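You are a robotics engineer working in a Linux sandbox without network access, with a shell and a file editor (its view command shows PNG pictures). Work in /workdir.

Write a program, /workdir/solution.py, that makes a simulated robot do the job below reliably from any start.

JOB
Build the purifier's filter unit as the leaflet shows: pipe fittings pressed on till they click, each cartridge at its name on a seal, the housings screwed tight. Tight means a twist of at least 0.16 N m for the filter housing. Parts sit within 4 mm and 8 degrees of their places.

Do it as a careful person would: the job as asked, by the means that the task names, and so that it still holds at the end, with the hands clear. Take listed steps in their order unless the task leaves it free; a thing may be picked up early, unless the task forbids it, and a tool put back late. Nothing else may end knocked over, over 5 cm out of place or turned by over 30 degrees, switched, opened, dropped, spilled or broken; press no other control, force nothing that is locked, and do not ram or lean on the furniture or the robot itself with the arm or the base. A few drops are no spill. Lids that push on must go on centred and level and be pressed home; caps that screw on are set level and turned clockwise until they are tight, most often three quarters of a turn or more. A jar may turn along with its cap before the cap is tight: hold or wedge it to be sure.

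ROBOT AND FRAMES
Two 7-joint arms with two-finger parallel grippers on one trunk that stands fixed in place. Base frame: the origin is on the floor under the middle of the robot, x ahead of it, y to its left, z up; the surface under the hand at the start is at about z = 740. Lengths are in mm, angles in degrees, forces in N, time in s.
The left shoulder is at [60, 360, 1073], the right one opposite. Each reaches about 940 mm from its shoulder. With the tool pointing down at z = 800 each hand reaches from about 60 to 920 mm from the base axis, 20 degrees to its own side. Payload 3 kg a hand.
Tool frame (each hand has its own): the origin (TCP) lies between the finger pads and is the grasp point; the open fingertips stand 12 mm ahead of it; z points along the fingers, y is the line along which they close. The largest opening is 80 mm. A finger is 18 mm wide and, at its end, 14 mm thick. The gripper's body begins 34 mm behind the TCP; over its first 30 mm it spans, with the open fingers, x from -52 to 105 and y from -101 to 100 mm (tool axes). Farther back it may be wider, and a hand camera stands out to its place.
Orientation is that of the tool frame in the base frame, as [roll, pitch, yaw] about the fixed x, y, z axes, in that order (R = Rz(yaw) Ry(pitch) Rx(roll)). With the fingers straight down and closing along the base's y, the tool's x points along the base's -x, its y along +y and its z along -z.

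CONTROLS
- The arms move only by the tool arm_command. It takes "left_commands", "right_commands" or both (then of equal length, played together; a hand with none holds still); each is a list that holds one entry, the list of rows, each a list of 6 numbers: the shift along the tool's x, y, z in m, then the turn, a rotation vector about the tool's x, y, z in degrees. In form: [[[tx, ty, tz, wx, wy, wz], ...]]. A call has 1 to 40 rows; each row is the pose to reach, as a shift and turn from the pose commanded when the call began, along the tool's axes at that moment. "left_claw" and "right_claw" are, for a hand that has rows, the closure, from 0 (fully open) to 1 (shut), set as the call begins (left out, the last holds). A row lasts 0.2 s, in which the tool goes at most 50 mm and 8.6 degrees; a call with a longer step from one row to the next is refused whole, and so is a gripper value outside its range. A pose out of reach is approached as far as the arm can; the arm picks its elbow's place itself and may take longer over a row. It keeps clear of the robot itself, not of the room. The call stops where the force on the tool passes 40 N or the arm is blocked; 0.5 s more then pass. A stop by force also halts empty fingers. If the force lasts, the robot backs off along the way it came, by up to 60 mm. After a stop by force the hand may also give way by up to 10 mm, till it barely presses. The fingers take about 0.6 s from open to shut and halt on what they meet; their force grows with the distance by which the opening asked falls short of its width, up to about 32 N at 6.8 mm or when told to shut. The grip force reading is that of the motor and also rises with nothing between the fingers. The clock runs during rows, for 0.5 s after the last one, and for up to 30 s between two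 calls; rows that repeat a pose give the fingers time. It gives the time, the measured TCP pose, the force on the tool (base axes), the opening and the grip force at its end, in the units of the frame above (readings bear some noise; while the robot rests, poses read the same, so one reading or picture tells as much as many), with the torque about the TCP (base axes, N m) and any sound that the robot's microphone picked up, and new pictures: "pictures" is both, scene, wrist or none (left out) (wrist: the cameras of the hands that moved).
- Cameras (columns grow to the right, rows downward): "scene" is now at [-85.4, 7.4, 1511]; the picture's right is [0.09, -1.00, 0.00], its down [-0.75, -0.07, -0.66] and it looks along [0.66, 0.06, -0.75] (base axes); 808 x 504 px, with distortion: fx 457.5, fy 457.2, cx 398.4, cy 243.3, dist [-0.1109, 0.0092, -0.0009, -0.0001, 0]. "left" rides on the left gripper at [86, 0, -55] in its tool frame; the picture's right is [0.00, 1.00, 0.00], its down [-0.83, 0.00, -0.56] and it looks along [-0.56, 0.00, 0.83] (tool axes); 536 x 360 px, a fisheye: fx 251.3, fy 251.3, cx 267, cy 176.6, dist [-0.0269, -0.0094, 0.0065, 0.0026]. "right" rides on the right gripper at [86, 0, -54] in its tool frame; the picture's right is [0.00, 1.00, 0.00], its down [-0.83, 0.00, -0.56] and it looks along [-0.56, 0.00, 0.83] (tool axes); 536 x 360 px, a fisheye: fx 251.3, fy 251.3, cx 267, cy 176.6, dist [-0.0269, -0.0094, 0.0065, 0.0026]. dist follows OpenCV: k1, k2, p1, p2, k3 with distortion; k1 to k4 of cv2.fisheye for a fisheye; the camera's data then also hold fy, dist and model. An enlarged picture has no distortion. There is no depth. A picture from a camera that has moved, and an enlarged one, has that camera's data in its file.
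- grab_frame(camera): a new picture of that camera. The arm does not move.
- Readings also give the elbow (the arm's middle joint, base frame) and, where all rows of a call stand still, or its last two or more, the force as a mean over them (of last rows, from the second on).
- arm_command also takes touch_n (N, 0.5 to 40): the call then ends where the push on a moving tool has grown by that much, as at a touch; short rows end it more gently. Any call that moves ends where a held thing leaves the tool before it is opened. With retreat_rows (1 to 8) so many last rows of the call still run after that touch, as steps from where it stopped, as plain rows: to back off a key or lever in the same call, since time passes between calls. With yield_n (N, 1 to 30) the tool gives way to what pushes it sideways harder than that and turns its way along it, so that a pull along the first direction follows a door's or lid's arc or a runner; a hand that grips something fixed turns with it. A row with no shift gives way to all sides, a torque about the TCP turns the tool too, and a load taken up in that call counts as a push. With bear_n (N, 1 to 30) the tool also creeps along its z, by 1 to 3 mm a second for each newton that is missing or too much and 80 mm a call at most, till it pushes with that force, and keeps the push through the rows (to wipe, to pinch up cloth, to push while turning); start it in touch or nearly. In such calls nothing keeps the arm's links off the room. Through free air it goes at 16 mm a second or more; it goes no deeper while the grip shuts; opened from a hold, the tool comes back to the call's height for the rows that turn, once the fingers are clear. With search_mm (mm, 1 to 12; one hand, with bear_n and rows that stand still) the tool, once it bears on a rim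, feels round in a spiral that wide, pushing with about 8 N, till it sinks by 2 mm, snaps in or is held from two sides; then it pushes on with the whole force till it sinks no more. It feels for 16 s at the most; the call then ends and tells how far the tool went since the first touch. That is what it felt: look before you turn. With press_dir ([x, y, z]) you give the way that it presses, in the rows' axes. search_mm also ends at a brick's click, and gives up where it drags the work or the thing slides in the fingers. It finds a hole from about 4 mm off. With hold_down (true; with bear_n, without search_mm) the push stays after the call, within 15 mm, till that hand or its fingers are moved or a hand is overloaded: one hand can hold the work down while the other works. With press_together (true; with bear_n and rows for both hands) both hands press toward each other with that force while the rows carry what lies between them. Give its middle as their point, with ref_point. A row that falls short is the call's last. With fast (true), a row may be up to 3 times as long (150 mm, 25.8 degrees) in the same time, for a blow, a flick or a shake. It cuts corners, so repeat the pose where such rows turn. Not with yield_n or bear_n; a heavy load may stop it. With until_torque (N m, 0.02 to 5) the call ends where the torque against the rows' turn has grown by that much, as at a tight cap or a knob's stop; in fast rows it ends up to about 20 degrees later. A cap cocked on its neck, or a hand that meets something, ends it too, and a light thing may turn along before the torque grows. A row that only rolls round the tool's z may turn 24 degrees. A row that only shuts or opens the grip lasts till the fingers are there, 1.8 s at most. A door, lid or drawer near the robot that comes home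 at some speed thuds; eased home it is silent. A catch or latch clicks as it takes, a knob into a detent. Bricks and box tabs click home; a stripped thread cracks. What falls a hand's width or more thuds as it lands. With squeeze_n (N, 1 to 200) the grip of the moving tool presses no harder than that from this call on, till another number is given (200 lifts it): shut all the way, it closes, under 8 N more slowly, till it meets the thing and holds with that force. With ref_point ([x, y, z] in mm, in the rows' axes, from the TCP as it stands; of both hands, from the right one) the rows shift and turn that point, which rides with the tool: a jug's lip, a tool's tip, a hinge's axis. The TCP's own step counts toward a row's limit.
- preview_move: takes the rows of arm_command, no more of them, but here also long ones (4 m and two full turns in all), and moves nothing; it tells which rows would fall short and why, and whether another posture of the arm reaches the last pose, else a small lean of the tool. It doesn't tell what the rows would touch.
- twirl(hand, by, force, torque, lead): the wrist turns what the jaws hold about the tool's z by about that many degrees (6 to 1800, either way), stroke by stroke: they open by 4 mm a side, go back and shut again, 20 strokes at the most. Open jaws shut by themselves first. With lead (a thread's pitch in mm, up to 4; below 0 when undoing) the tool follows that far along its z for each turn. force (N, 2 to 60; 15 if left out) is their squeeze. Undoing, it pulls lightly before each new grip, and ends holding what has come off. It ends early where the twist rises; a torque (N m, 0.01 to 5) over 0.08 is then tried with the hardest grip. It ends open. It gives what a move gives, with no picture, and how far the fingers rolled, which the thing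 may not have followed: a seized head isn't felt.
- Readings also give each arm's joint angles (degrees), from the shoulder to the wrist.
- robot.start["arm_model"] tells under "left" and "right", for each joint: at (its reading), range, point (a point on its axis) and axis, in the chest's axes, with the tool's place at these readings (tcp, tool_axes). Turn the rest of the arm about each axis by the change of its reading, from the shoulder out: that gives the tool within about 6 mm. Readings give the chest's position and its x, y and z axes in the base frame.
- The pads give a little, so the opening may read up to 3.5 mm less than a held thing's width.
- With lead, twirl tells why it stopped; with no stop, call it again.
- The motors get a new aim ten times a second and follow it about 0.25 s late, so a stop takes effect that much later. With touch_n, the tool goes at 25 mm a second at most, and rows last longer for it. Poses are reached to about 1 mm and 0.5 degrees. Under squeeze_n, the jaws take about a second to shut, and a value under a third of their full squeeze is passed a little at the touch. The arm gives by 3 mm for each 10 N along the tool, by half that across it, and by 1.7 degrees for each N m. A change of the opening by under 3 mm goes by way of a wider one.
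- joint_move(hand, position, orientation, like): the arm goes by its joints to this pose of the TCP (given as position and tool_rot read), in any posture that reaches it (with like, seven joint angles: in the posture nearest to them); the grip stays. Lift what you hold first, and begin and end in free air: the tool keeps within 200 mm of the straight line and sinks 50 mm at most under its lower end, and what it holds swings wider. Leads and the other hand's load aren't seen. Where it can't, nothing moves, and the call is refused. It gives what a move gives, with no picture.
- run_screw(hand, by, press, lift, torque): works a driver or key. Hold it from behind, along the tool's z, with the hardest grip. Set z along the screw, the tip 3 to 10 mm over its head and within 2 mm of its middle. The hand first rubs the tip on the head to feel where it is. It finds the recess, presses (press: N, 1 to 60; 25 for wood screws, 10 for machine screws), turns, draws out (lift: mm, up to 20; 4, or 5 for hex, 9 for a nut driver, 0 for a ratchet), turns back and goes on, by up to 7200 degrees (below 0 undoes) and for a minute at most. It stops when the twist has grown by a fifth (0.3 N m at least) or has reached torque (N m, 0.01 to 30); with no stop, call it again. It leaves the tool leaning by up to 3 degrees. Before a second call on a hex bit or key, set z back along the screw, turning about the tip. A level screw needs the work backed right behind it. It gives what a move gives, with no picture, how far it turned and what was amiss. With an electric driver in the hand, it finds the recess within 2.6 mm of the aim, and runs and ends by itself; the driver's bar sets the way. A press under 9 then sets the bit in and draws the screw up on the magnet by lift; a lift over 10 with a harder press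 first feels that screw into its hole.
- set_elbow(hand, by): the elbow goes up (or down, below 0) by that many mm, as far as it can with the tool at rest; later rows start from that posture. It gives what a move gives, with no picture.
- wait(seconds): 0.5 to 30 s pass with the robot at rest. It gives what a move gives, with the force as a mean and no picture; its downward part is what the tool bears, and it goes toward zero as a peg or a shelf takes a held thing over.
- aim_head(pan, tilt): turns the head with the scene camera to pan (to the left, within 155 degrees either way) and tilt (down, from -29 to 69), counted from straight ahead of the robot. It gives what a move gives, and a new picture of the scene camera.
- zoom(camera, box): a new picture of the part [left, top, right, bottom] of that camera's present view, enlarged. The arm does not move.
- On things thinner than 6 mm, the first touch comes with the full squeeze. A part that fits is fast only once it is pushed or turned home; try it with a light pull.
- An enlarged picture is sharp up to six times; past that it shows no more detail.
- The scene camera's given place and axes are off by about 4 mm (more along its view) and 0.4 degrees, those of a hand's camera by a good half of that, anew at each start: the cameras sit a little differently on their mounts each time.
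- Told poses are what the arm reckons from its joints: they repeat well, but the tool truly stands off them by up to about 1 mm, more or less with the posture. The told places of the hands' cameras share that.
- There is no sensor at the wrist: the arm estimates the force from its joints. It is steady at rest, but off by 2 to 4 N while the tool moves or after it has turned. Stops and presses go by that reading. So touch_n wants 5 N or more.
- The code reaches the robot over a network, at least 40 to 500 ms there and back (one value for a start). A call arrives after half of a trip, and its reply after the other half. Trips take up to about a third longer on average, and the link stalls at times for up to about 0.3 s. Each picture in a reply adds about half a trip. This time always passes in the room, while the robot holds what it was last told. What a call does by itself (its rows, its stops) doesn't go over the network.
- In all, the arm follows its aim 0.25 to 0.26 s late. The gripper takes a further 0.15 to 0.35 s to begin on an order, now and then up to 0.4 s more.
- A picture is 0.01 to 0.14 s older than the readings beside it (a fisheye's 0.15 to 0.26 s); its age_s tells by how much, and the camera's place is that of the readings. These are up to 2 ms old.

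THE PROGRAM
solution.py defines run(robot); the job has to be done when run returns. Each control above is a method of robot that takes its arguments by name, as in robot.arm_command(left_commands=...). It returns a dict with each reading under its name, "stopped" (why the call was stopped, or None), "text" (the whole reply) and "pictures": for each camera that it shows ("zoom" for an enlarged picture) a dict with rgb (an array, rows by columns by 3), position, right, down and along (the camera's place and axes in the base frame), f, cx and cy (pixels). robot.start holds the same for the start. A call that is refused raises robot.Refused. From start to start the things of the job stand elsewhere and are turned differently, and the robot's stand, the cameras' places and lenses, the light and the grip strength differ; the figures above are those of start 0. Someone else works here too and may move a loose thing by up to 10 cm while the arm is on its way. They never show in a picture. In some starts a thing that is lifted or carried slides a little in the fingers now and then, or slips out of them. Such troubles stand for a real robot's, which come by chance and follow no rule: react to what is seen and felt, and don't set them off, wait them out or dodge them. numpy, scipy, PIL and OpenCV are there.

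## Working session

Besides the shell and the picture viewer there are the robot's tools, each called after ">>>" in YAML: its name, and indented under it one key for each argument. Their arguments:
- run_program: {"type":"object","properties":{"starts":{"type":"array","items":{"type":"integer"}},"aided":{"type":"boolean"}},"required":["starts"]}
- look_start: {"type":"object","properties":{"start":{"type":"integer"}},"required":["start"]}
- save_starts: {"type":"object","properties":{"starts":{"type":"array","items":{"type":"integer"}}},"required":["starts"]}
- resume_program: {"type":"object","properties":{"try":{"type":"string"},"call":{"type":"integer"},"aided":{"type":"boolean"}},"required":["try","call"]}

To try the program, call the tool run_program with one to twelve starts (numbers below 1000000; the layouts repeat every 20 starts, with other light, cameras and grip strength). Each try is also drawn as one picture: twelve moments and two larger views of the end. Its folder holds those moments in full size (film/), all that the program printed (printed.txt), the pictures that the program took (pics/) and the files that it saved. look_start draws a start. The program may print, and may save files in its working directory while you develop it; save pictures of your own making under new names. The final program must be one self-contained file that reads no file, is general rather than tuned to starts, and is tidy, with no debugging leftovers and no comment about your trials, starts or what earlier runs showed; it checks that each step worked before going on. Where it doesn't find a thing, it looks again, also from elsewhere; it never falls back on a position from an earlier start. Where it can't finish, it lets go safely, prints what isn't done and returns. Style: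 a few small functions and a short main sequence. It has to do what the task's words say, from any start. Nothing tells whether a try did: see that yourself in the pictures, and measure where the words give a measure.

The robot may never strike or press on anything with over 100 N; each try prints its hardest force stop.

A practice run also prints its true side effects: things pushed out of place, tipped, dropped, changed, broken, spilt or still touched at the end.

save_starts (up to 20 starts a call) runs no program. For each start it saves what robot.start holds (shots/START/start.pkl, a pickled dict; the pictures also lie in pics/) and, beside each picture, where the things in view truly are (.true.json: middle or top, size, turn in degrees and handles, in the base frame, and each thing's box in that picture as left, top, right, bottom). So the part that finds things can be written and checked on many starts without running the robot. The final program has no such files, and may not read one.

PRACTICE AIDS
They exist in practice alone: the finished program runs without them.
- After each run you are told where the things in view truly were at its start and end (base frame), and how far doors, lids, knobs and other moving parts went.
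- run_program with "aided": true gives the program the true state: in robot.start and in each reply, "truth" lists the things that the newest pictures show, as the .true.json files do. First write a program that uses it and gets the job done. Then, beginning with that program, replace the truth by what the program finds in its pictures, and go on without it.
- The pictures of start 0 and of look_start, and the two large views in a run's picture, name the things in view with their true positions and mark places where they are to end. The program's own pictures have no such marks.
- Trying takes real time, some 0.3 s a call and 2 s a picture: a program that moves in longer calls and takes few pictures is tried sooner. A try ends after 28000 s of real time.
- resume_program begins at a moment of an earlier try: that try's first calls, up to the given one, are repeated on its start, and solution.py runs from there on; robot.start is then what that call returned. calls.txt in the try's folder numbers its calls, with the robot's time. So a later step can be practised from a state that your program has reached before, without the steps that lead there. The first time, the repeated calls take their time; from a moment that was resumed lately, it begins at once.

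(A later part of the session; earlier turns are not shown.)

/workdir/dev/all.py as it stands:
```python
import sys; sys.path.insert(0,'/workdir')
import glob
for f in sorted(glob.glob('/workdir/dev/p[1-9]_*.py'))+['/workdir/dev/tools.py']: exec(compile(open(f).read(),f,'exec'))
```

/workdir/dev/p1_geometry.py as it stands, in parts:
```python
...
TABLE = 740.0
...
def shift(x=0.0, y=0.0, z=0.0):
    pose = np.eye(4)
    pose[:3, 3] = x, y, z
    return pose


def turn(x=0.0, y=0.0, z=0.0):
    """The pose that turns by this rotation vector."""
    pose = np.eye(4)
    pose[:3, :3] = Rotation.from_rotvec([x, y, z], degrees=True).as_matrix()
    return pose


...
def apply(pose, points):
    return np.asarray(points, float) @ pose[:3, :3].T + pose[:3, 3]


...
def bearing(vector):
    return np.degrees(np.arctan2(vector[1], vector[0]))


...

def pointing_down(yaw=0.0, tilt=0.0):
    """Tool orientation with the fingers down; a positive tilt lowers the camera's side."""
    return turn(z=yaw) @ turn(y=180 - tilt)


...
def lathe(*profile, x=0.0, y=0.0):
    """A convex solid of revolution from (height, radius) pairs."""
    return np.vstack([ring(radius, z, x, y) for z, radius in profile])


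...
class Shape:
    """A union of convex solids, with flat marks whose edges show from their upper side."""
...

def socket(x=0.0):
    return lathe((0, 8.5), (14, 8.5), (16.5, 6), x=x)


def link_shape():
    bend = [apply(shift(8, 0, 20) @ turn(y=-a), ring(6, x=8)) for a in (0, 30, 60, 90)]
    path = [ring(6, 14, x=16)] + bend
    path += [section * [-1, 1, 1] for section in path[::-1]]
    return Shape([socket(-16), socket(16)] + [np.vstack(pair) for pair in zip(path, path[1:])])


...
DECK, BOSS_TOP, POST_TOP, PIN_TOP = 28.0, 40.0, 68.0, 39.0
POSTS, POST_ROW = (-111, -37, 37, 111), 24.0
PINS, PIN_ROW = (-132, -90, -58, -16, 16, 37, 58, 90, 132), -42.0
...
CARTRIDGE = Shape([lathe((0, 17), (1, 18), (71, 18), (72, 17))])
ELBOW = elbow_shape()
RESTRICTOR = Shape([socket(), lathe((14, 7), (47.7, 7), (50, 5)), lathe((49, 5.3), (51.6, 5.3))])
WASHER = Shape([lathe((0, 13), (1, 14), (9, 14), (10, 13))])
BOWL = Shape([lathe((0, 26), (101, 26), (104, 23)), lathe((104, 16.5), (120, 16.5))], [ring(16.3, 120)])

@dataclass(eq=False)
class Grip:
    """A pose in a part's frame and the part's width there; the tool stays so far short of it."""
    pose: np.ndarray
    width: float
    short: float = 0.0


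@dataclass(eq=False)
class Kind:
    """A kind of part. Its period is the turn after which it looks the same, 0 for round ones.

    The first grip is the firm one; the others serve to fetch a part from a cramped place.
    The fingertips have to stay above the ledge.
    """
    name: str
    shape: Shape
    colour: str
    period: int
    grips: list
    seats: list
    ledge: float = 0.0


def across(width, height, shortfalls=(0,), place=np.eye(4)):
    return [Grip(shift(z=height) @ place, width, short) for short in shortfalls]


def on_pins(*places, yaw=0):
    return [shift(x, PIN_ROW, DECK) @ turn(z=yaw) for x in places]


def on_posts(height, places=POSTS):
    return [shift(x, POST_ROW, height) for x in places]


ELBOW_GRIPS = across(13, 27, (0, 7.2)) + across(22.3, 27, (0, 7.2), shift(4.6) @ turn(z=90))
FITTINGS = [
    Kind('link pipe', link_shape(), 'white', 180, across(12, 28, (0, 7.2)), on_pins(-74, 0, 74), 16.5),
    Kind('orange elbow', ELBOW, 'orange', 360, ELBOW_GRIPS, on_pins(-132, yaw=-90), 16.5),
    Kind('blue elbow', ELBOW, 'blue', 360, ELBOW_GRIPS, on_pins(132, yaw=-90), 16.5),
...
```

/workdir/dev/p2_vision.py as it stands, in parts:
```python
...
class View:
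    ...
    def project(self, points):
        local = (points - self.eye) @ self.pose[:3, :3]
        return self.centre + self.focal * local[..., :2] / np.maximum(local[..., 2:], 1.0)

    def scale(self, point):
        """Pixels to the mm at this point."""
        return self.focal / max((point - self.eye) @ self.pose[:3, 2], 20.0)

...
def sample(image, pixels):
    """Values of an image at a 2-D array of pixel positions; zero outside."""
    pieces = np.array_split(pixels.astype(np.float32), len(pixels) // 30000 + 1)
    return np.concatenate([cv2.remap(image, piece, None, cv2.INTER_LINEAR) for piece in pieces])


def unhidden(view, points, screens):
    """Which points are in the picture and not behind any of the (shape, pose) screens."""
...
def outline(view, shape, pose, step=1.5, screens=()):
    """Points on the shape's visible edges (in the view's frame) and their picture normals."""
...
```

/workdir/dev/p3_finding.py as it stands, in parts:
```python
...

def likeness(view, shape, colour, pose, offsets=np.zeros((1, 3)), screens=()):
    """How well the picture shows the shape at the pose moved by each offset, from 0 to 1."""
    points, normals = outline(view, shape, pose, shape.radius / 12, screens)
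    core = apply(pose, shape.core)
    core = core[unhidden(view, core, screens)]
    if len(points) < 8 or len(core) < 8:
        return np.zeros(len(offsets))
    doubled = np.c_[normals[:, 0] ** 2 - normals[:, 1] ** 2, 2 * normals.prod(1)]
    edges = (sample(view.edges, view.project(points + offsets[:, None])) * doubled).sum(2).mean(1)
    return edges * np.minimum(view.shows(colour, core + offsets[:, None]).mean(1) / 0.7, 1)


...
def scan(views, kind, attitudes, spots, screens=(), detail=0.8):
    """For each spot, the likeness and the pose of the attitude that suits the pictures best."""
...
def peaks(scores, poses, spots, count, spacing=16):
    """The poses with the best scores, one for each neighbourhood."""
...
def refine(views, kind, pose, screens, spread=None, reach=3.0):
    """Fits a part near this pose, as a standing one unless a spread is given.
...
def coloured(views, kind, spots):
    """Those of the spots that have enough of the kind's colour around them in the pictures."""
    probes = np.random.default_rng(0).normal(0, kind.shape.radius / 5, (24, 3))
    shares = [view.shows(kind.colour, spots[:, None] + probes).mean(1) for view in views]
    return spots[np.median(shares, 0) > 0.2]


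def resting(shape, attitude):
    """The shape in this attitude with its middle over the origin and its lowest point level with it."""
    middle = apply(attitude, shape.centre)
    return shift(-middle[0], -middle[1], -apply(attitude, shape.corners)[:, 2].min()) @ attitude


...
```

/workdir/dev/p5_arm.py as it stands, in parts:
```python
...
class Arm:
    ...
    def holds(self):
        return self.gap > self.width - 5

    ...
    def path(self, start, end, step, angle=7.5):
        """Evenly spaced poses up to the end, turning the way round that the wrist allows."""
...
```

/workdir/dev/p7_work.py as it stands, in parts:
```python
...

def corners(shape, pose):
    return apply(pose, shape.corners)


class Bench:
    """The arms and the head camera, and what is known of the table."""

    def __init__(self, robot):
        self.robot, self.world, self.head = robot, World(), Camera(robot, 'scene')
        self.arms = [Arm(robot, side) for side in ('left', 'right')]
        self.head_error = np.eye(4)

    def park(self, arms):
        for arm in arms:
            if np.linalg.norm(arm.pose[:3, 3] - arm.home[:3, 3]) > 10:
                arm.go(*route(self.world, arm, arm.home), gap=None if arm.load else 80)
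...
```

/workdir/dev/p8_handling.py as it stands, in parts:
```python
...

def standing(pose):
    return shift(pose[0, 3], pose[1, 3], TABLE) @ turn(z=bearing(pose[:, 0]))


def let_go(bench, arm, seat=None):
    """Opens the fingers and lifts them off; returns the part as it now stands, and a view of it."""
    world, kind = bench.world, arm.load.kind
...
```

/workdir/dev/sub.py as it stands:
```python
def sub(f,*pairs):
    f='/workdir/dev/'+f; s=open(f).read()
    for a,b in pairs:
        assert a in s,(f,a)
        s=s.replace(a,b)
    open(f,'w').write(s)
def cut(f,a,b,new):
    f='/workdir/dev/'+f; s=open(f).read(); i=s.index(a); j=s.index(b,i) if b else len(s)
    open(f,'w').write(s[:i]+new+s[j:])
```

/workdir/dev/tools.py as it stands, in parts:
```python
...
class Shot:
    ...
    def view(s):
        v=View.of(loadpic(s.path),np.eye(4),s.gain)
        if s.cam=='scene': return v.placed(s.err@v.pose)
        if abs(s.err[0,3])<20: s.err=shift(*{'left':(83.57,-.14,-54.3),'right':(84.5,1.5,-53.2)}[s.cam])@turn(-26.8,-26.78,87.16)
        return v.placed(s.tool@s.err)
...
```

View /workdir/dev/a.png

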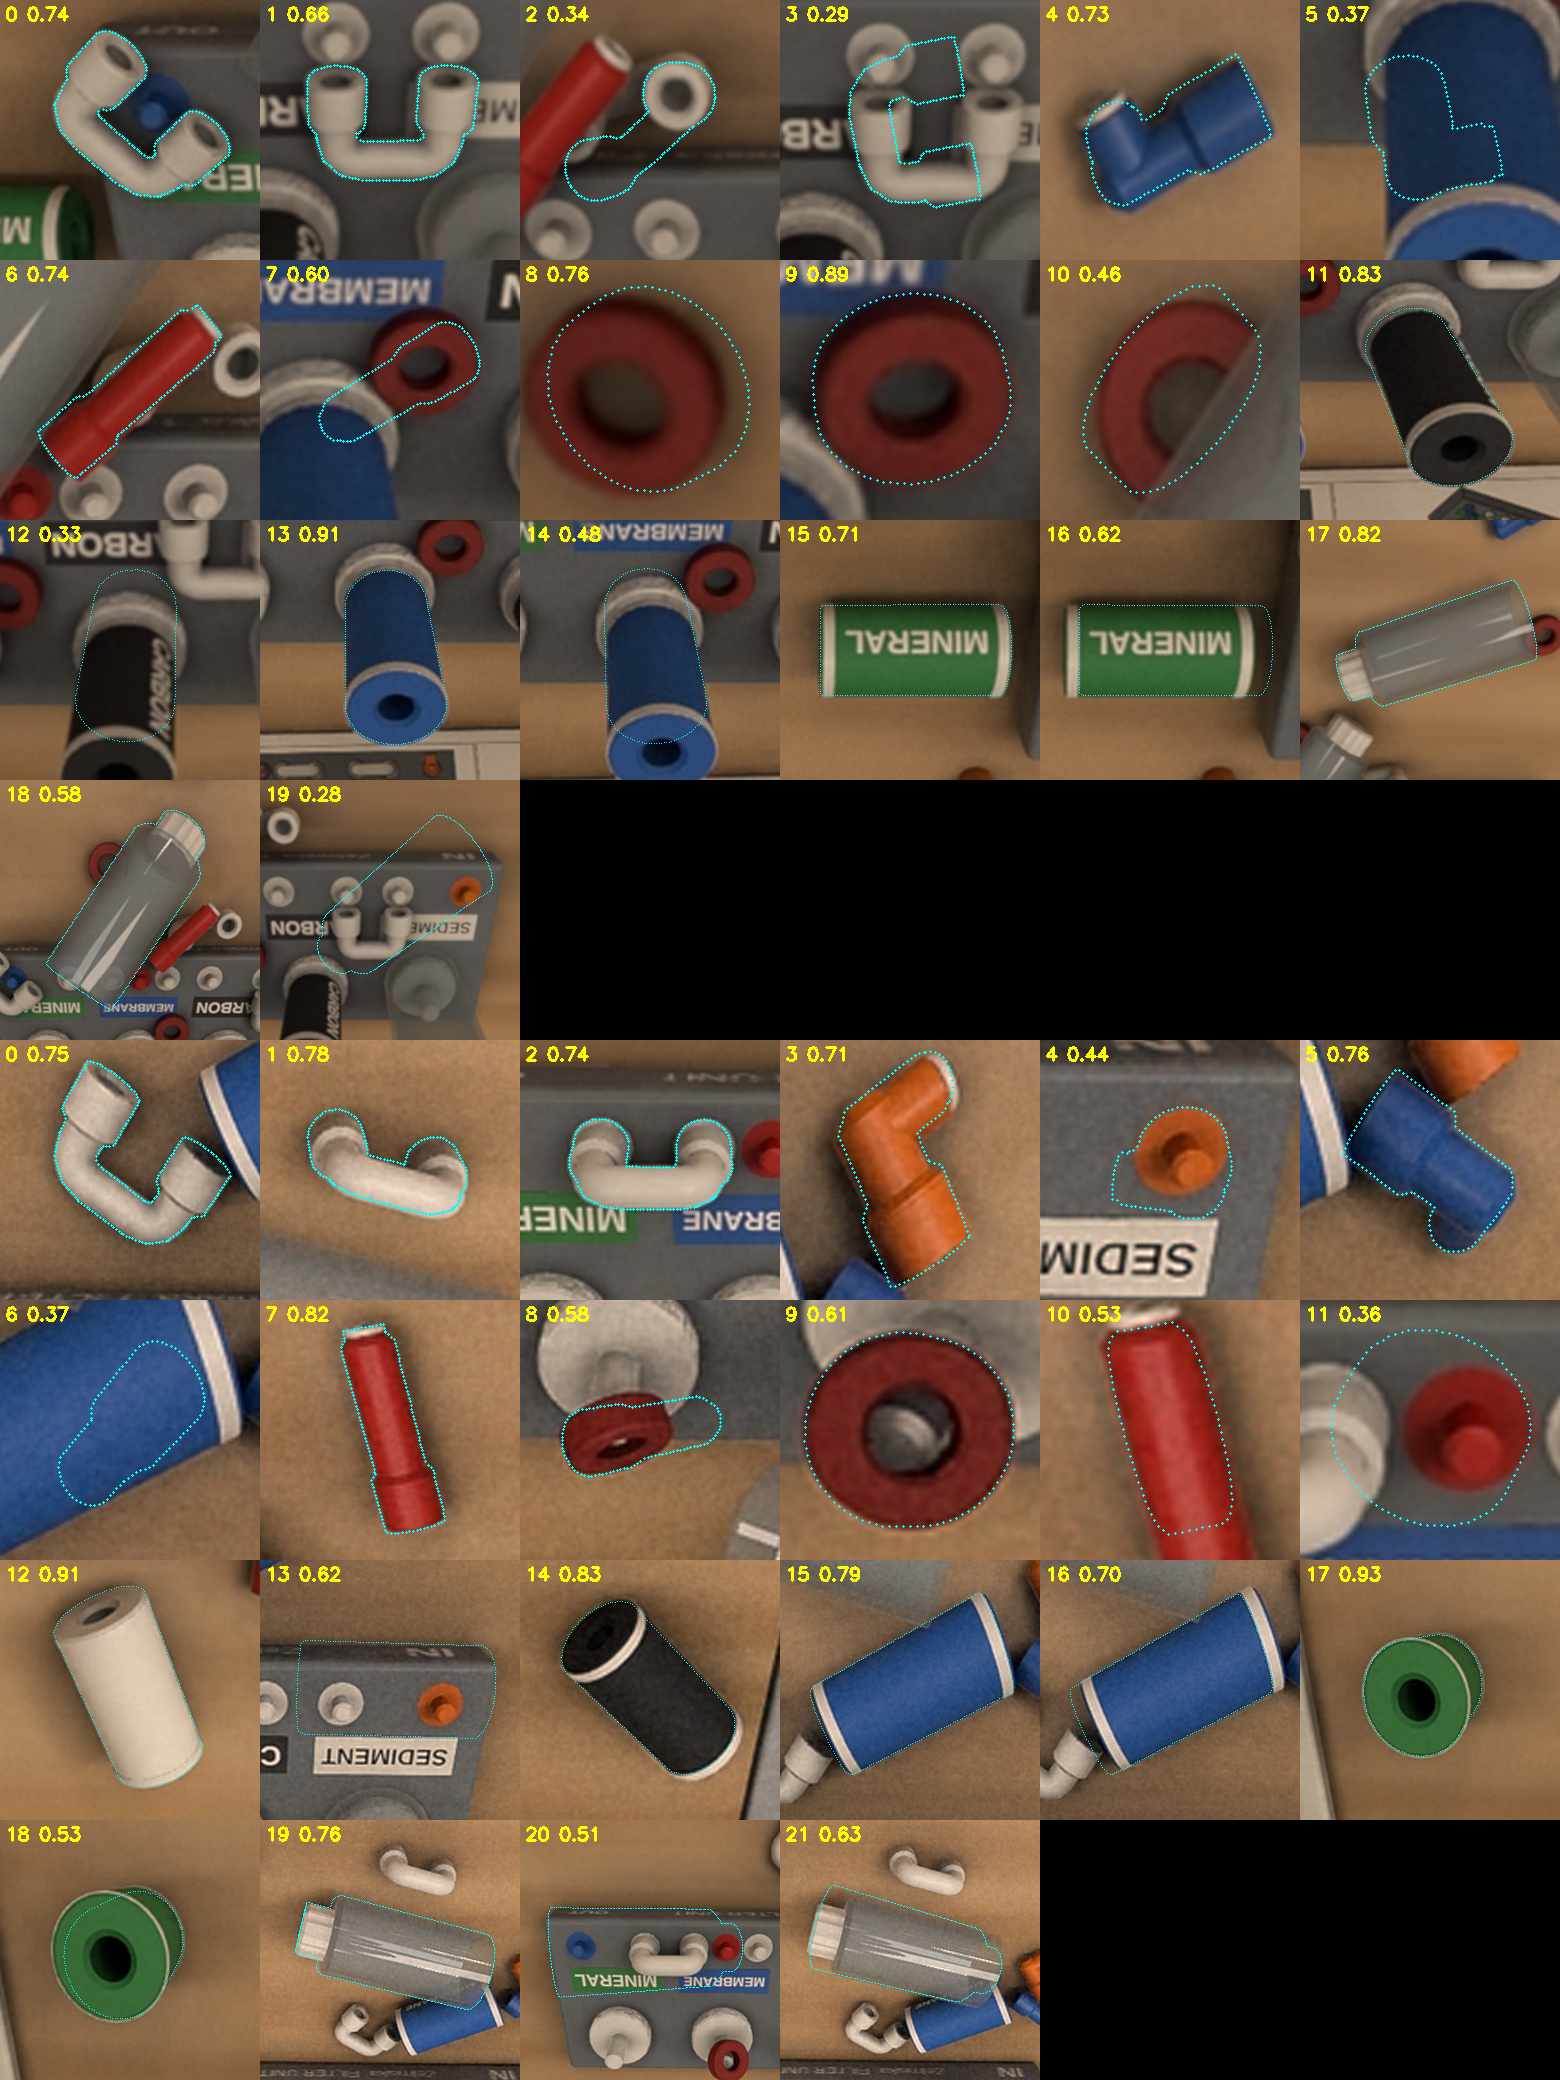

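```bash
cd /workdir/dev; cp -r /workdir/dev /tmp/dev_backup_0130; cat > /tmp/e.py <<'E'
import sys; sys.path.insert(0,'/workdir/dev')
from sub import *
# ---- geometry
sub('p1_geometry.py',('''def pointing_down(''','''def standing(pose):
    """The pose set upright on the table."""
    return shift(pose[0, 3], pose[1, 3], TABLE) @ turn(z=bearing(pose[:, 0]))


def pointing_down('''),
('''def socket(''','''def corners(shape, pose):
    return apply(pose, shape.corners)


def lowest(shape, pose):
    return corners(shape, pose)[:, 2].min()


def resting(shape, attitude):
    """The shape in this attitude, with its middle over the origin and its lowest point at zero."""
    middle = apply(attitude, shape.centre)
    return shift(-middle[0], -middle[1], -lowest(shape, attitude)) @ attitude


def socket('''))
cut('p1_geometry.py','@dataclass(eq=False)\nclass Kind',None,'''@dataclass(eq=False)
class Kind:
    """A kind of part. Its period is the turn after which it looks the same, 0 for round ones.

    The first grip is the firm one; the others serve to fetch a part from a cramped place, and
    the holds to stand it up after a fall. The fingertips have to stay above the ledge.
    """
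    name: str
    shape: Shape
    colour: str
    period: int
    grips: list
    holds: list
    seats: list
    ledge: float = 0.0
    reversible: bool = False


def across(width, height, shortfalls=(0,), place=np.eye(4)):
    return [Grip(shift(z=height) @ place, width, short) for short in shortfalls]


def on_pins(*places, yaw=0):
    return [shift(x, PIN_ROW, DECK) @ turn(z=yaw) for x in places]


def on_posts(height, places=POSTS):
    return [shift(x, POST_ROW, height) for x in places]


ELBOW_GRIPS = across(13, 27, (0, 7.2)) + across(22.3, 27, (0, 7.2), shift(4.6) @ turn(z=90))
FITTINGS = [
    Kind('link pipe', link_shape(), 'white', 180, across(12, 28, (0, 7.2)),
         across(12, 28) + across(49, 15, place=turn(z=90)), on_pins(-74, 0, 74), 16.5),
    Kind('orange elbow', ELBOW, 'orange', 360, ELBOW_GRIPS, ELBOW_GRIPS[::2], on_pins(-132, yaw=-90), 16.5),
    Kind('blue elbow', ELBOW, 'blue', 360, ELBOW_GRIPS, ELBOW_GRIPS[::2], on_pins(132, yaw=-90), 16.5),
    Kind('restrictor', RESTRICTOR, 'red', 0, across(14, 42, (0, 9)), across(14, 41), on_pins(37)),
]
SEAL = Kind('seal', WASHER, 'red', 0, across(28, 13.5), across(28, 5), on_posts(BOSS_TOP), reversible=True)
CARTRIDGES = [
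    Kind(name + ' cartridge', CARTRIDGE, colour, 0, across(36, 63, (0, 9)), across(36, 57) + across(36, 15),
         on_posts(BOSS_TOP + 10, [x]), reversible=True)
    for name, colour, x in zip(('sediment', 'carbon', 'membrane', 'mineral'),
                               ('white', 'black', 'blue', 'green'), POSTS)]
HOUSING = Kind('housing', BOWL, 'white', 0, across(33, 118.5), across(52, 96) + across(33, 119),
               on_posts(DECK), 105)
KINDS = FITTINGS + [SEAL] + CARTRIDGES + [HOUSING]
BOSS = Kind('base', Shape([lathe((DECK, 22), (BOSS_TOP, 22))]), 'white', 360, across(44, 41.5), [], [], DECK)
''')
# ---- finding
cut('p3_finding.py','def resting',None,'''def novelty(view, shape, pose, things):
    """The share of the shape's outline that the outlines of these things do not account for."""
    def strokes(thing):
        points, normals = outline(view, *thing)
        return np.c_[view.project(points) / view.scale(pose[:3, 3]), 2 * doubled(normals)]

    gaps = cKDTree(np.vstack([strokes(thing) for thing in things])).query(strokes((shape, pose)))[0]
    return np.mean(gaps > 2.2) if len(gaps) else 0.0


def guess_fallen(view, kind, spots, screens):
    """The best (likeness, pose) pairs for a part that rests in any way on one of the spots."""
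    shape, up = kind.shape, np.array([0, 0, kind.shape.high[1]])
    spots = coloured([view], kind, spots[view.holds(view.project(spots))] + up)
    spots = spots[unhidden(view, spots + up, screens)] - up
    attitudes = [resting(shape, turn(z=yaw) @ turn(x=lean))
                 for lean in (0, 93, 180) + (-93,) * (kind.period == 360)
                 for yaw in range(0, 360 if lean % 180 else kind.period or 1, 12)]
    fits = [refine([view], kind, pose, screens, [5, 5, 5, 8, 8, 10], 2 + shape.radius / 15)
            for pose in peaks(*scan([view], kind, attitudes, spots, detail=22 / shape.radius), spots, 12)]
    return [(score * novelty(view, shape, pose, screens), pose) for score, pose in fits]


def find_fallen(views, kind, spots, screens):
    """The likeness and pose of a part in any attitude, with its middle near one of the spots."""
    shape, spots = kind.shape, coloured(views, kind, spots)
    attitudes = [turn(z=yaw) @ turn(x=lean) @ turn(z=spin - yaw) @ shift(*-shape.centre)
                 for lean in range(0, 181, 18)
                 for yaw in np.linspace(0, 360, 1 + round(19 * np.sin(np.radians(lean))), endpoint=False)
                 for spin in range(0, kind.period or 1, 30)]
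    seeds = peaks(*scan(views, kind, attitudes, spots, screens, 16 / shape.radius), spots, 8, 3)
    best = (0.0, None)
    for pose in seeds + [seed @ shift(z=shape.top) @ turn(x=180) for seed in seeds[:3]]:
        for reach, rise in ((shape.radius / 5, 6), (shape.radius / 8, 6), (3, 0), (3, 0)):
            pose = shift(z=max(0, TABLE - lowest(shape, pose))) @ pose
            score, pose = refine(views, kind, pose, screens, [6, 6, rise, 15, 15, 15], reach)
        score *= np.mean([novelty(view, shape, pose, screens) for view in views])
        best = max(best, (score, pose), key=lambda entry: entry[0])
    return best
''')
sub('p3_finding.py',('''    doubled = np.c_[normals[:, 0] ** 2 - normals[:, 1] ** 2, 2 * normals.prod(1)]
    edges = (sample(view.edges, view.project(points + offsets[:, None])) * doubled).sum(2).mean(1)
''','''    edges = (sample(view.edges, view.project(points + offsets[:, None])) * doubled(normals)).sum(2).mean(1)
'''),('''def likeness(''','''def doubled(normals):
    """Directions with their angles doubled, so that opposite ones agree."""
    return np.c_[normals[:, 0] ** 2 - normals[:, 1] ** 2, 2 * normals.prod(1)]


def likeness('''))
E
python3 /tmp/e.py; sed -i 's/^def corners(shape, pose):$/def corners(shape, pose):/' p7_work.py; export OMP_NUM_THREADS=1 OPENBLAS_NUM_THREADS=1
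timeout 550 python3 t26.py 40 a.png > o2.txt & timeout 550 python3 t26.py 47 b.png > o1.txt; wait; cat o2.txt; echo; cat o1.txt
```

```text
0 link pipe 0.71 -> 0.67 3 tilt 97 low 768.0 over -0.9 (array([-0.1, -0.1,  0.4]), 97) 27s
1 link pipe 0.63 -> 0.50 3 tilt 96 low 765.8 over 1.3 (array([-0.4, -0.1, -0.5]), 97) 25s
2 link pipe 0.46 -> 0.31 3 tilt 167 low 740.0 over 12.9 (array([11.3,  6.8,  0.7]), 180) 35s
3 link pipe 0.39 -> 0.41 3 tilt 117 low 740.0 over -30.0 (array([-49.5, -25.8,   1.6]), 180) 25s
4 blue elbow 0.74 -> 0.72 3 tilt 104 low 740.4 over -30.0 None 10s
5 blue elbow 0.48 -> 0.50 2 tilt 173 low 781.6 over 3.8 None 31s
6 restrictor 0.72 -> 0.70 3 tilt 90 low 773.5 over -6.7 None 7s
7 restrictor 0.48 -> 0.59 3 tilt 118 low 749.7 over 13.5 None 7s
8 seal 0.94 -> 0.65 3 tilt 123 low 742.7 over -30.0 (array([-8.3, -2.2, 11.6]), 0) 4s
9 seal 0.79 -> 0.40 3 tilt 103 low 743.6 over -30.0 (array([-8.3, -3.8, 13.1]), 0) 5s
10 seal 0.71 -> 0.75 3 tilt 173 low 767.5 over 0.3 (array([-0.6, -0.6,  1.1]), 180) 7s
seal too few views
11 carbon cartridge 0.76 -> 0.79 2 tilt 178 low 779.2 over 4.0 (array([ 0.7, -0.2, -0.1]), 0) 5s
12 carbon cartridge 0.40 -> 0.36 2 tilt 179 low 744.0 over 13.3 (array([  0.8,  -0.4, -35.8]), 0) 5s
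13 membrane cartridge 0.89 -> 0.83 2 tilt 5 low 779.0 over 4.0 (array([1.2, 0.8, 0.2]), 0) 5s
14 membrane cartridge 0.46 -> 0.48 2 tilt 0 low 755.9 over 11.1 (array([ -0.6,   0.2, -24.1]), 0) 4s
15 mineral cartridge 0.77 -> 0.69 3 tilt 92 low 739.5 over -13.8 (array([-0.1,  0.5,  0.6]), 90) 6s
16 mineral cartridge 0.29 -> 0.59 3 tilt 89 low 740.8 over -8.2 (array([-0.7,  6.5,  1.2]), 90) 6s
17 housing 0.84 -> 0.82 3 tilt 92 low 740.0 over -30.0 (array([-1.5,  0.4,  1.4]), 90) 6s
housing too few views
18 housing 0.55 -> 0.54 3 tilt 114 low 740.0 over -2.5 (array([ 0.4, -0.3,  1.6]), 113) 8s
19 housing 0.36 -> 0.82 3 tilt 92 low 739.9 over -30.0 (array([-1.4,  0.4,  1.3]), 90) 6s

0 link pipe 0.77 -> 0.77 3 tilt 94 low 740.4 over -14.9 (array([0.7, 0.4, 0.7]), 97) 26s
1 link pipe 0.74 -> 0.78 3 tilt 2 low 739.8 over -30.0 (array([0.1, 0.6, 0.7]), 0) 10s
link pipe too few views
2 link pipe 0.52 -> 0.44 3 tilt 5 low 766.2 over 2.6 (array([ 0.9,  0.7, -2.9]), 0) 25s
3 orange elbow 0.69 -> 0.70 3 tilt 92 low 740.0 over -30.0 None 12s
4 orange elbow 0.33 -> 0.28 3 tilt 138 low 755.4 over 12.2 None 19s
5 blue elbow 0.55 -> 0.76 3 tilt 73 low 740.0 over -30.0 None 17s
6 blue elbow 0.45 -> 0.37 3 tilt 130 low 745.5 over -30.0 None 21s
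7 restrictor 0.77 -> 0.83 3 tilt 94 low 739.7 over -30.0 None 4s
8 restrictor 0.51 -> 0.55 2 tilt 136 low 770.1 over 4.7 None 5s
9 seal 0.92 -> 0.62 3 tilt 39 low 793.1 over 5.0 (array([ 1.4, -0.2, -0.9]), 42) 5s
10 seal 0.61 -> 0.51 3 tilt 110 low 741.2 over -30.0 (array([ 46.3, 207.4,  10.7]), 0) 4s
11 seal 0.58 -> 0.46 3 tilt 82 low 740.2 over 4.8 (array([-6. ,  1.9,  9.5]), 0) 3s
12 sediment cartridge 0.91 -> 0.91 3 tilt 90 low 740.0 over -30.0 (array([-0.3,  0.5,  0.1]), 90) 5s
13 sediment cartridge 0.48 -> 0.30 3 tilt 95 low 748.5 over -30.0 (array([ 23.8, 168.1,  11.5]), 90) 6s
14 carbon cartridge 0.87 -> 0.82 3 tilt 89 low 740.1 over -30.0 (array([ 0.5, -0. ,  0.8]), 90) 5s
carbon cartridge too few views
15 membrane cartridge 0.69 -> 0.80 3 tilt 90 low 740.1 over -29.8 (array([1. , 0.9, 1.1]), 90) 6s
16 membrane cartridge 0.27 -> 0.70 3 tilt 88 low 739.6 over -28.0 (array([ 2.9, -3.3,  1.5]), 90) 6s
17 mineral cartridge 0.80 -> 0.93 2 tilt 179 low 740.0 over -30.0 (array([0.1, 0.4, 0.1]), 0) 3s
18 mineral cartridge 0.29 -> 0.93 2 tilt 180 low 740.0 over -30.0 (array([0.1, 0.4, 0.2]), 0) 3s
19 housing 0.75 -> 0.76 3 tilt 91 low 740.2 over -30.0 (array([-0.2, -0.4,  0.7]), 90) 6s
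20 housing 0.53 -> 0.64 3 tilt 101 low 739.3 over -30.0 (array([-3.1,  6.3,  6.8]), 90) 7s
21 housing 0.35 -> 0.25 3 tilt 108 low 739.7 over 13.9 (array([143.4, -66.3,  11.2]), 90) 7s
```

```bash
cd /workdir/dev; wc -l p*.py; cat build.sh; cat p1_geometry.py
```

```text
  270 p1_geometry.py
  223 p2_vision.py
  171 p3_finding.py
  115 p4_world.py
  164 p5_arm.py
  139 p6_planning.py
  100 p7_work.py
  234 p8_handling.py
   85 p9_steps.py
 1501 total
#!/bin/bash
cd /workdir; cat dev/p[1-9]_*.py > solution.py
if [ -n "$1" ]; then sed "s/__LIMIT__/$1/" dev/hook.py >> solution.py; fi
python3 -c "import solution" && wc -l solution.py
"""Builds the purifier's filter unit in the leaflet's order.

Lengths are in mm, angles in degrees, and poses are 4 x 4 matrices. Parts are found by matching
their outlines in pictures; grasps are chosen against a model of the hand and all known things.
"""
import re
from dataclasses import dataclass, replace
from functools import cache, cached_property
from itertools import product

import cv2
import numpy as np
from scipy import ndimage
from scipy.spatial import ConvexHull, cKDTree
from scipy.spatial.transform import Rotation

TABLE = 740.0


# ---------------------------------------------------------------- poses

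def shift(x=0.0, y=0.0, z=0.0):
    pose = np.eye(4)
    pose[:3, 3] = x, y, z
    return pose


def turn(x=0.0, y=0.0, z=0.0):
    """The pose that turns by this rotation vector."""
    pose = np.eye(4)
    pose[:3, :3] = Rotation.from_rotvec([x, y, z], degrees=True).as_matrix()
    return pose


def raised(pose, height):
    """The pose moved straight up or down to this height."""
    return shift(z=height - pose[2, 3]) @ pose


def inverse(pose):
    return np.linalg.inv(pose)


def apply(pose, points):
    return np.asarray(points, float) @ pose[:3, :3].T + pose[:3, 3]


def rotvec(pose):
    return Rotation.from_matrix(pose[:3, :3]).as_rotvec(degrees=True)


def bearing(vector):
    return np.degrees(np.arctan2(vector[1], vector[0]))


def wrap(angle):
    return (angle + 180) % 360 - 180


def apart(a, b):
    """Level distance between two poses."""
    return np.hypot(*(a[:2, 3] - b[:2, 3]))


def standing(pose):
    """The pose set upright on the table."""
    return shift(pose[0, 3], pose[1, 3], TABLE) @ turn(z=bearing(pose[:, 0]))


def pointing_down(yaw=0.0, tilt=0.0):
    """Tool orientation with the fingers down; a positive tilt lowers the camera's side."""
    return turn(z=yaw) @ turn(y=180 - tilt)


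# ---------------------------------------------------------------- shapes

def ring(radius, z=0.0, x=0.0, y=0.0, count=24):
    angle = np.arange(count) * 2 * np.pi / count
    return np.c_[x + radius * np.cos(angle), y + radius * np.sin(angle), np.full(count, z)]


def lathe(*profile, x=0.0, y=0.0):
    """A convex solid of revolution from (height, radius) pairs."""
    return np.vstack([ring(radius, z, x, y) for z, radius in profile])


def block(xs, ys, zs):
    return np.stack(np.meshgrid(xs, ys, zs, indexing='ij'), -1).reshape(-1, 3).astype(float)


def rectangle(x0, x1, y0, y1, z):
    return np.array([[x0, y0, z], [x1, y0, z], [x1, y1, z], [x0, y1, z]], float)


class Shape:
    """A union of convex solids, with flat marks whose edges show from their upper side."""

    def __init__(self, solids, marks=()):
        self.solids, self.marks = list(solids), list(marks)
        self.faces = [np.unique(ConvexHull(s).equations.round(4), axis=0) for s in self.solids]
        self.corners = np.vstack(self.solids)
        self.low, self.high = self.corners.min(0), self.corners.max(0)
        self.centre, self.top = (self.low + self.high) / 2, self.high[2]
        self.radius = np.linalg.norm(self.corners - self.centre, axis=1).max()

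    def depth(self, points):
        """How far each point lies inside the shape; below zero outside."""
        return np.max([-(points @ faces[:, :3].T + faces[:, 3]).max(1) for faces in self.faces], 0)

    def grid(self, spacing):
        counts = np.ceil((self.high - self.low) / spacing).astype(int) + 1
        return block(*map(np.linspace, self.low, self.high, counts))

    @cached_property
    def core(self):
        """A few points well inside, where the picture must show the thing's colour."""
        points = self.grid(self.radius / 12)
        depth = self.depth(points)
        points = points[depth > min(3, depth.max() - 0.01)]
        return np.random.default_rng(0).permutation(points)[:60]

    @cached_property
    def skin(self):
        """Points on and just under the surface, for telling how near other things come."""
        spacing = np.clip(self.radius / 8, 4, 12)
        points = self.grid(spacing)
        depth = self.depth(points)
        return np.vstack([points[(depth > -1) & (depth < spacing)], self.corners[::3]])

    def hides(self, eye, points):
        """Which points lie behind a solid as seen from the eye (all in the shape's frame)."""
        rays, hidden = points - eye, np.zeros(len(points), bool)
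        miss = np.linalg.norm(np.cross(rays, self.centre - eye), axis=1)
        near = miss < self.radius * np.linalg.norm(rays, axis=1)
        for faces in self.faces if near.any() else ():
            height = faces[:, :3] @ eye + faces[:, 3] + 0.3
            slope = rays[near] @ faces[:, :3].T
            meet = -height / np.where(abs(slope) < 1e-9, 1e-9, slope)
            enter = np.where(slope < 0, meet, 0).max(1)
            hidden[near] |= enter < np.where(slope >= 0, meet, 1).min(1)
        return hidden


def corners(shape, pose):
    return apply(pose, shape.corners)


def lowest(shape, pose):
    return corners(shape, pose)[:, 2].min()


def resting(shape, attitude):
    """The shape in this attitude, with its middle over the origin and its lowest point at zero."""
    middle = apply(attitude, shape.centre)
    return shift(-middle[0], -middle[1], -lowest(shape, attitude)) @ attitude


def socket(x=0.0):
    return lathe((0, 8.5), (14, 8.5), (16.5, 6), x=x)


def link_shape():
    bend = [apply(shift(8, 0, 20) @ turn(y=-a), ring(6, x=8)) for a in (0, 30, 60, 90)]
    path = [ring(6, 14, x=16)] + bend
    path += [section * [-1, 1, 1] for section in path[::-1]]
    return Shape([socket(-16), socket(16)] + [np.vstack(pair) for pair in zip(path, path[1:])])


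def elbow_shape():
    along_x = shift(z=27) @ turn(y=90)
    return Shape([socket(), lathe((14, 6.5), (29.8, 6.5), (32.6, 3.7)),
                  apply(along_x, lathe((0, 5.8), (13.8, 5.8))),
                  apply(along_x, lathe((13, 5), (15.8, 5)))])


@cache
def finger_shape(gap):
    """Both fingers at this opening, in the tool frame."""
    half = gap / 2
    tip = block((-10, 10), (half, half + 14), (-8, 12))
    shank = np.vstack([block((-10, 10), (half + 4, half + 15), (-6,)),
                       block((-12, 12), (half + 12, half + 28), (-34,))])
    return Shape([tip, shank, tip * [1, -1, 1], shank * [1, -1, 1]])


PALM = Shape([np.vstack([block((-23, 23), (-100, 100), (-35,)), block((-30, 30), (-104, 104), (-50, -150))])])
HAND = Shape(PALM.solids + [block((-53, -20), (-45, 45), (-87, -46)),
                            block((20, 107), (-18, 18), (-102, -47)),
                            lathe((-260, 78), (-175, 78), (-112, 47))])
PAD_CORNER = np.array([10.0, 8.0, -7.6])
DECK, BOSS_TOP, POST_TOP, PIN_TOP = 28.0, 40.0, 68.0, 39.0
POSTS, POST_ROW = (-111, -37, 37, 111), 24.0
PINS, PIN_ROW = (-132, -90, -58, -16, 16, 37, 58, 90, 132), -42.0
LABEL_ROW = -18.0

BASE = Shape(
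    [np.vstack([block((-155, 155), (-60, 60), (0, DECK - 2)),
                block((-153, 153), (-58, 58), (DECK,))])]
    + [lathe((DECK, 22), (BOSS_TOP - 1, 22), (BOSS_TOP, 21), x=x, y=POST_ROW) for x in POSTS]
    + [lathe((BOSS_TOP, 6), (POST_TOP - 1, 6), (POST_TOP, 5), x=x, y=POST_ROW) for x in POSTS]
    + [lathe((DECK, 4.2), (PIN_TOP - 1, 4.2), (PIN_TOP, 3.2), x=x, y=PIN_ROW) for x in PINS],
    [rectangle(x - 31, x + 31, LABEL_ROW - 9, LABEL_ROW + 9, DECK + 0.6) for x in POSTS]
    + [ring(9.5, DECK + 0.6, x, PIN_ROW) for x in PINS]
    + [ring(22, BOSS_TOP - 1, x, POST_ROW) for x in POSTS])

LEAFLET = Shape([apply(turn(y=28), block((0, 14), (-210, 210), (0, 297)))],
                [apply(turn(y=-62), rectangle(12.5, 79, -190, -11, 0))])
CARTRIDGE = Shape([lathe((0, 17), (1, 18), (71, 18), (72, 17))])
ELBOW = elbow_shape()
RESTRICTOR = Shape([socket(), lathe((14, 7), (47.7, 7), (50, 5)), lathe((49, 5.3), (51.6, 5.3))])
WASHER = Shape([lathe((0, 13), (1, 14), (9, 14), (10, 13))])
BOWL = Shape([lathe((0, 26), (101, 26), (104, 23)), lathe((104, 16.5), (120, 16.5))], [ring(16.3, 120)])


@dataclass(eq=False)
class Grip:
    """A pose in a part's frame and the part's width there; the tool stays so far short of it."""
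    pose: np.ndarray
    width: float
    short: float = 0.0


@dataclass(eq=False)
class Kind:
    """A kind of part. Its period is the turn after which it looks the same, 0 for round ones.

    The first grip is the firm one; the others serve to fetch a part from a cramped place, and
    the holds to stand it up after a fall. The fingertips have to stay above the ledge.
    """
    name: str
    shape: Shape
    colour: str
    period: int
    grips: list
    holds: list
    seats: list
    ledge: float = 0.0
    reversible: bool = False


def across(width, height, shortfalls=(0,), place=np.eye(4)):
    return [Grip(shift(z=height) @ place, width, short) for short in shortfalls]


def on_pins(*places, yaw=0):
    return [shift(x, PIN_ROW, DECK) @ turn(z=yaw) for x in places]


def on_posts(height, places=POSTS):
    return [shift(x, POST_ROW, height) for x in places]


ELBOW_GRIPS = across(13, 27, (0, 7.2)) + across(22.3, 27, (0, 7.2), shift(4.6) @ turn(z=90))
FITTINGS = [
    Kind('link pipe', link_shape(), 'white', 180, across(12, 28, (0, 7.2)),
         across(12, 28) + across(49, 15, place=turn(z=90)), on_pins(-74, 0, 74), 16.5),
    Kind('orange elbow', ELBOW, 'orange', 360, ELBOW_GRIPS, ELBOW_GRIPS[::2], on_pins(-132, yaw=-90), 16.5),
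    Kind('blue elbow', ELBOW, 'blue', 360, ELBOW_GRIPS, ELBOW_GRIPS[::2], on_pins(132, yaw=-90), 16.5),
    Kind('restrictor', RESTRICTOR, 'red', 0, across(14, 42, (0, 9)), across(14, 41), on_pins(37)),
]
SEAL = Kind('seal', WASHER, 'red', 0, across(28, 13.5), across(28, 5), on_posts(BOSS_TOP), reversible=True)
CARTRIDGES = [
    Kind(name + ' cartridge', CARTRIDGE, colour, 0, across(36, 63, (0, 9)), across(36, 57) + across(36, 15),
         on_posts(BOSS_TOP + 10, [x]), reversible=True)
    for name, colour, x in zip(('sediment', 'carbon', 'membrane', 'mineral'),
                               ('white', 'black', 'blue', 'green'), POSTS)]
HOUSING = Kind('housing', BOWL, 'white', 0, across(33, 118.5), across(52, 96) + across(33, 119),
               on_posts(DECK), 105)
KINDS = FITTINGS + [SEAL] + CARTRIDGES + [HOUSING]
BOSS = Kind('base', Shape([lathe((DECK, 22), (BOSS_TOP, 22))]), 'white', 360, across(44, 41.5), [], [], DECK)
```

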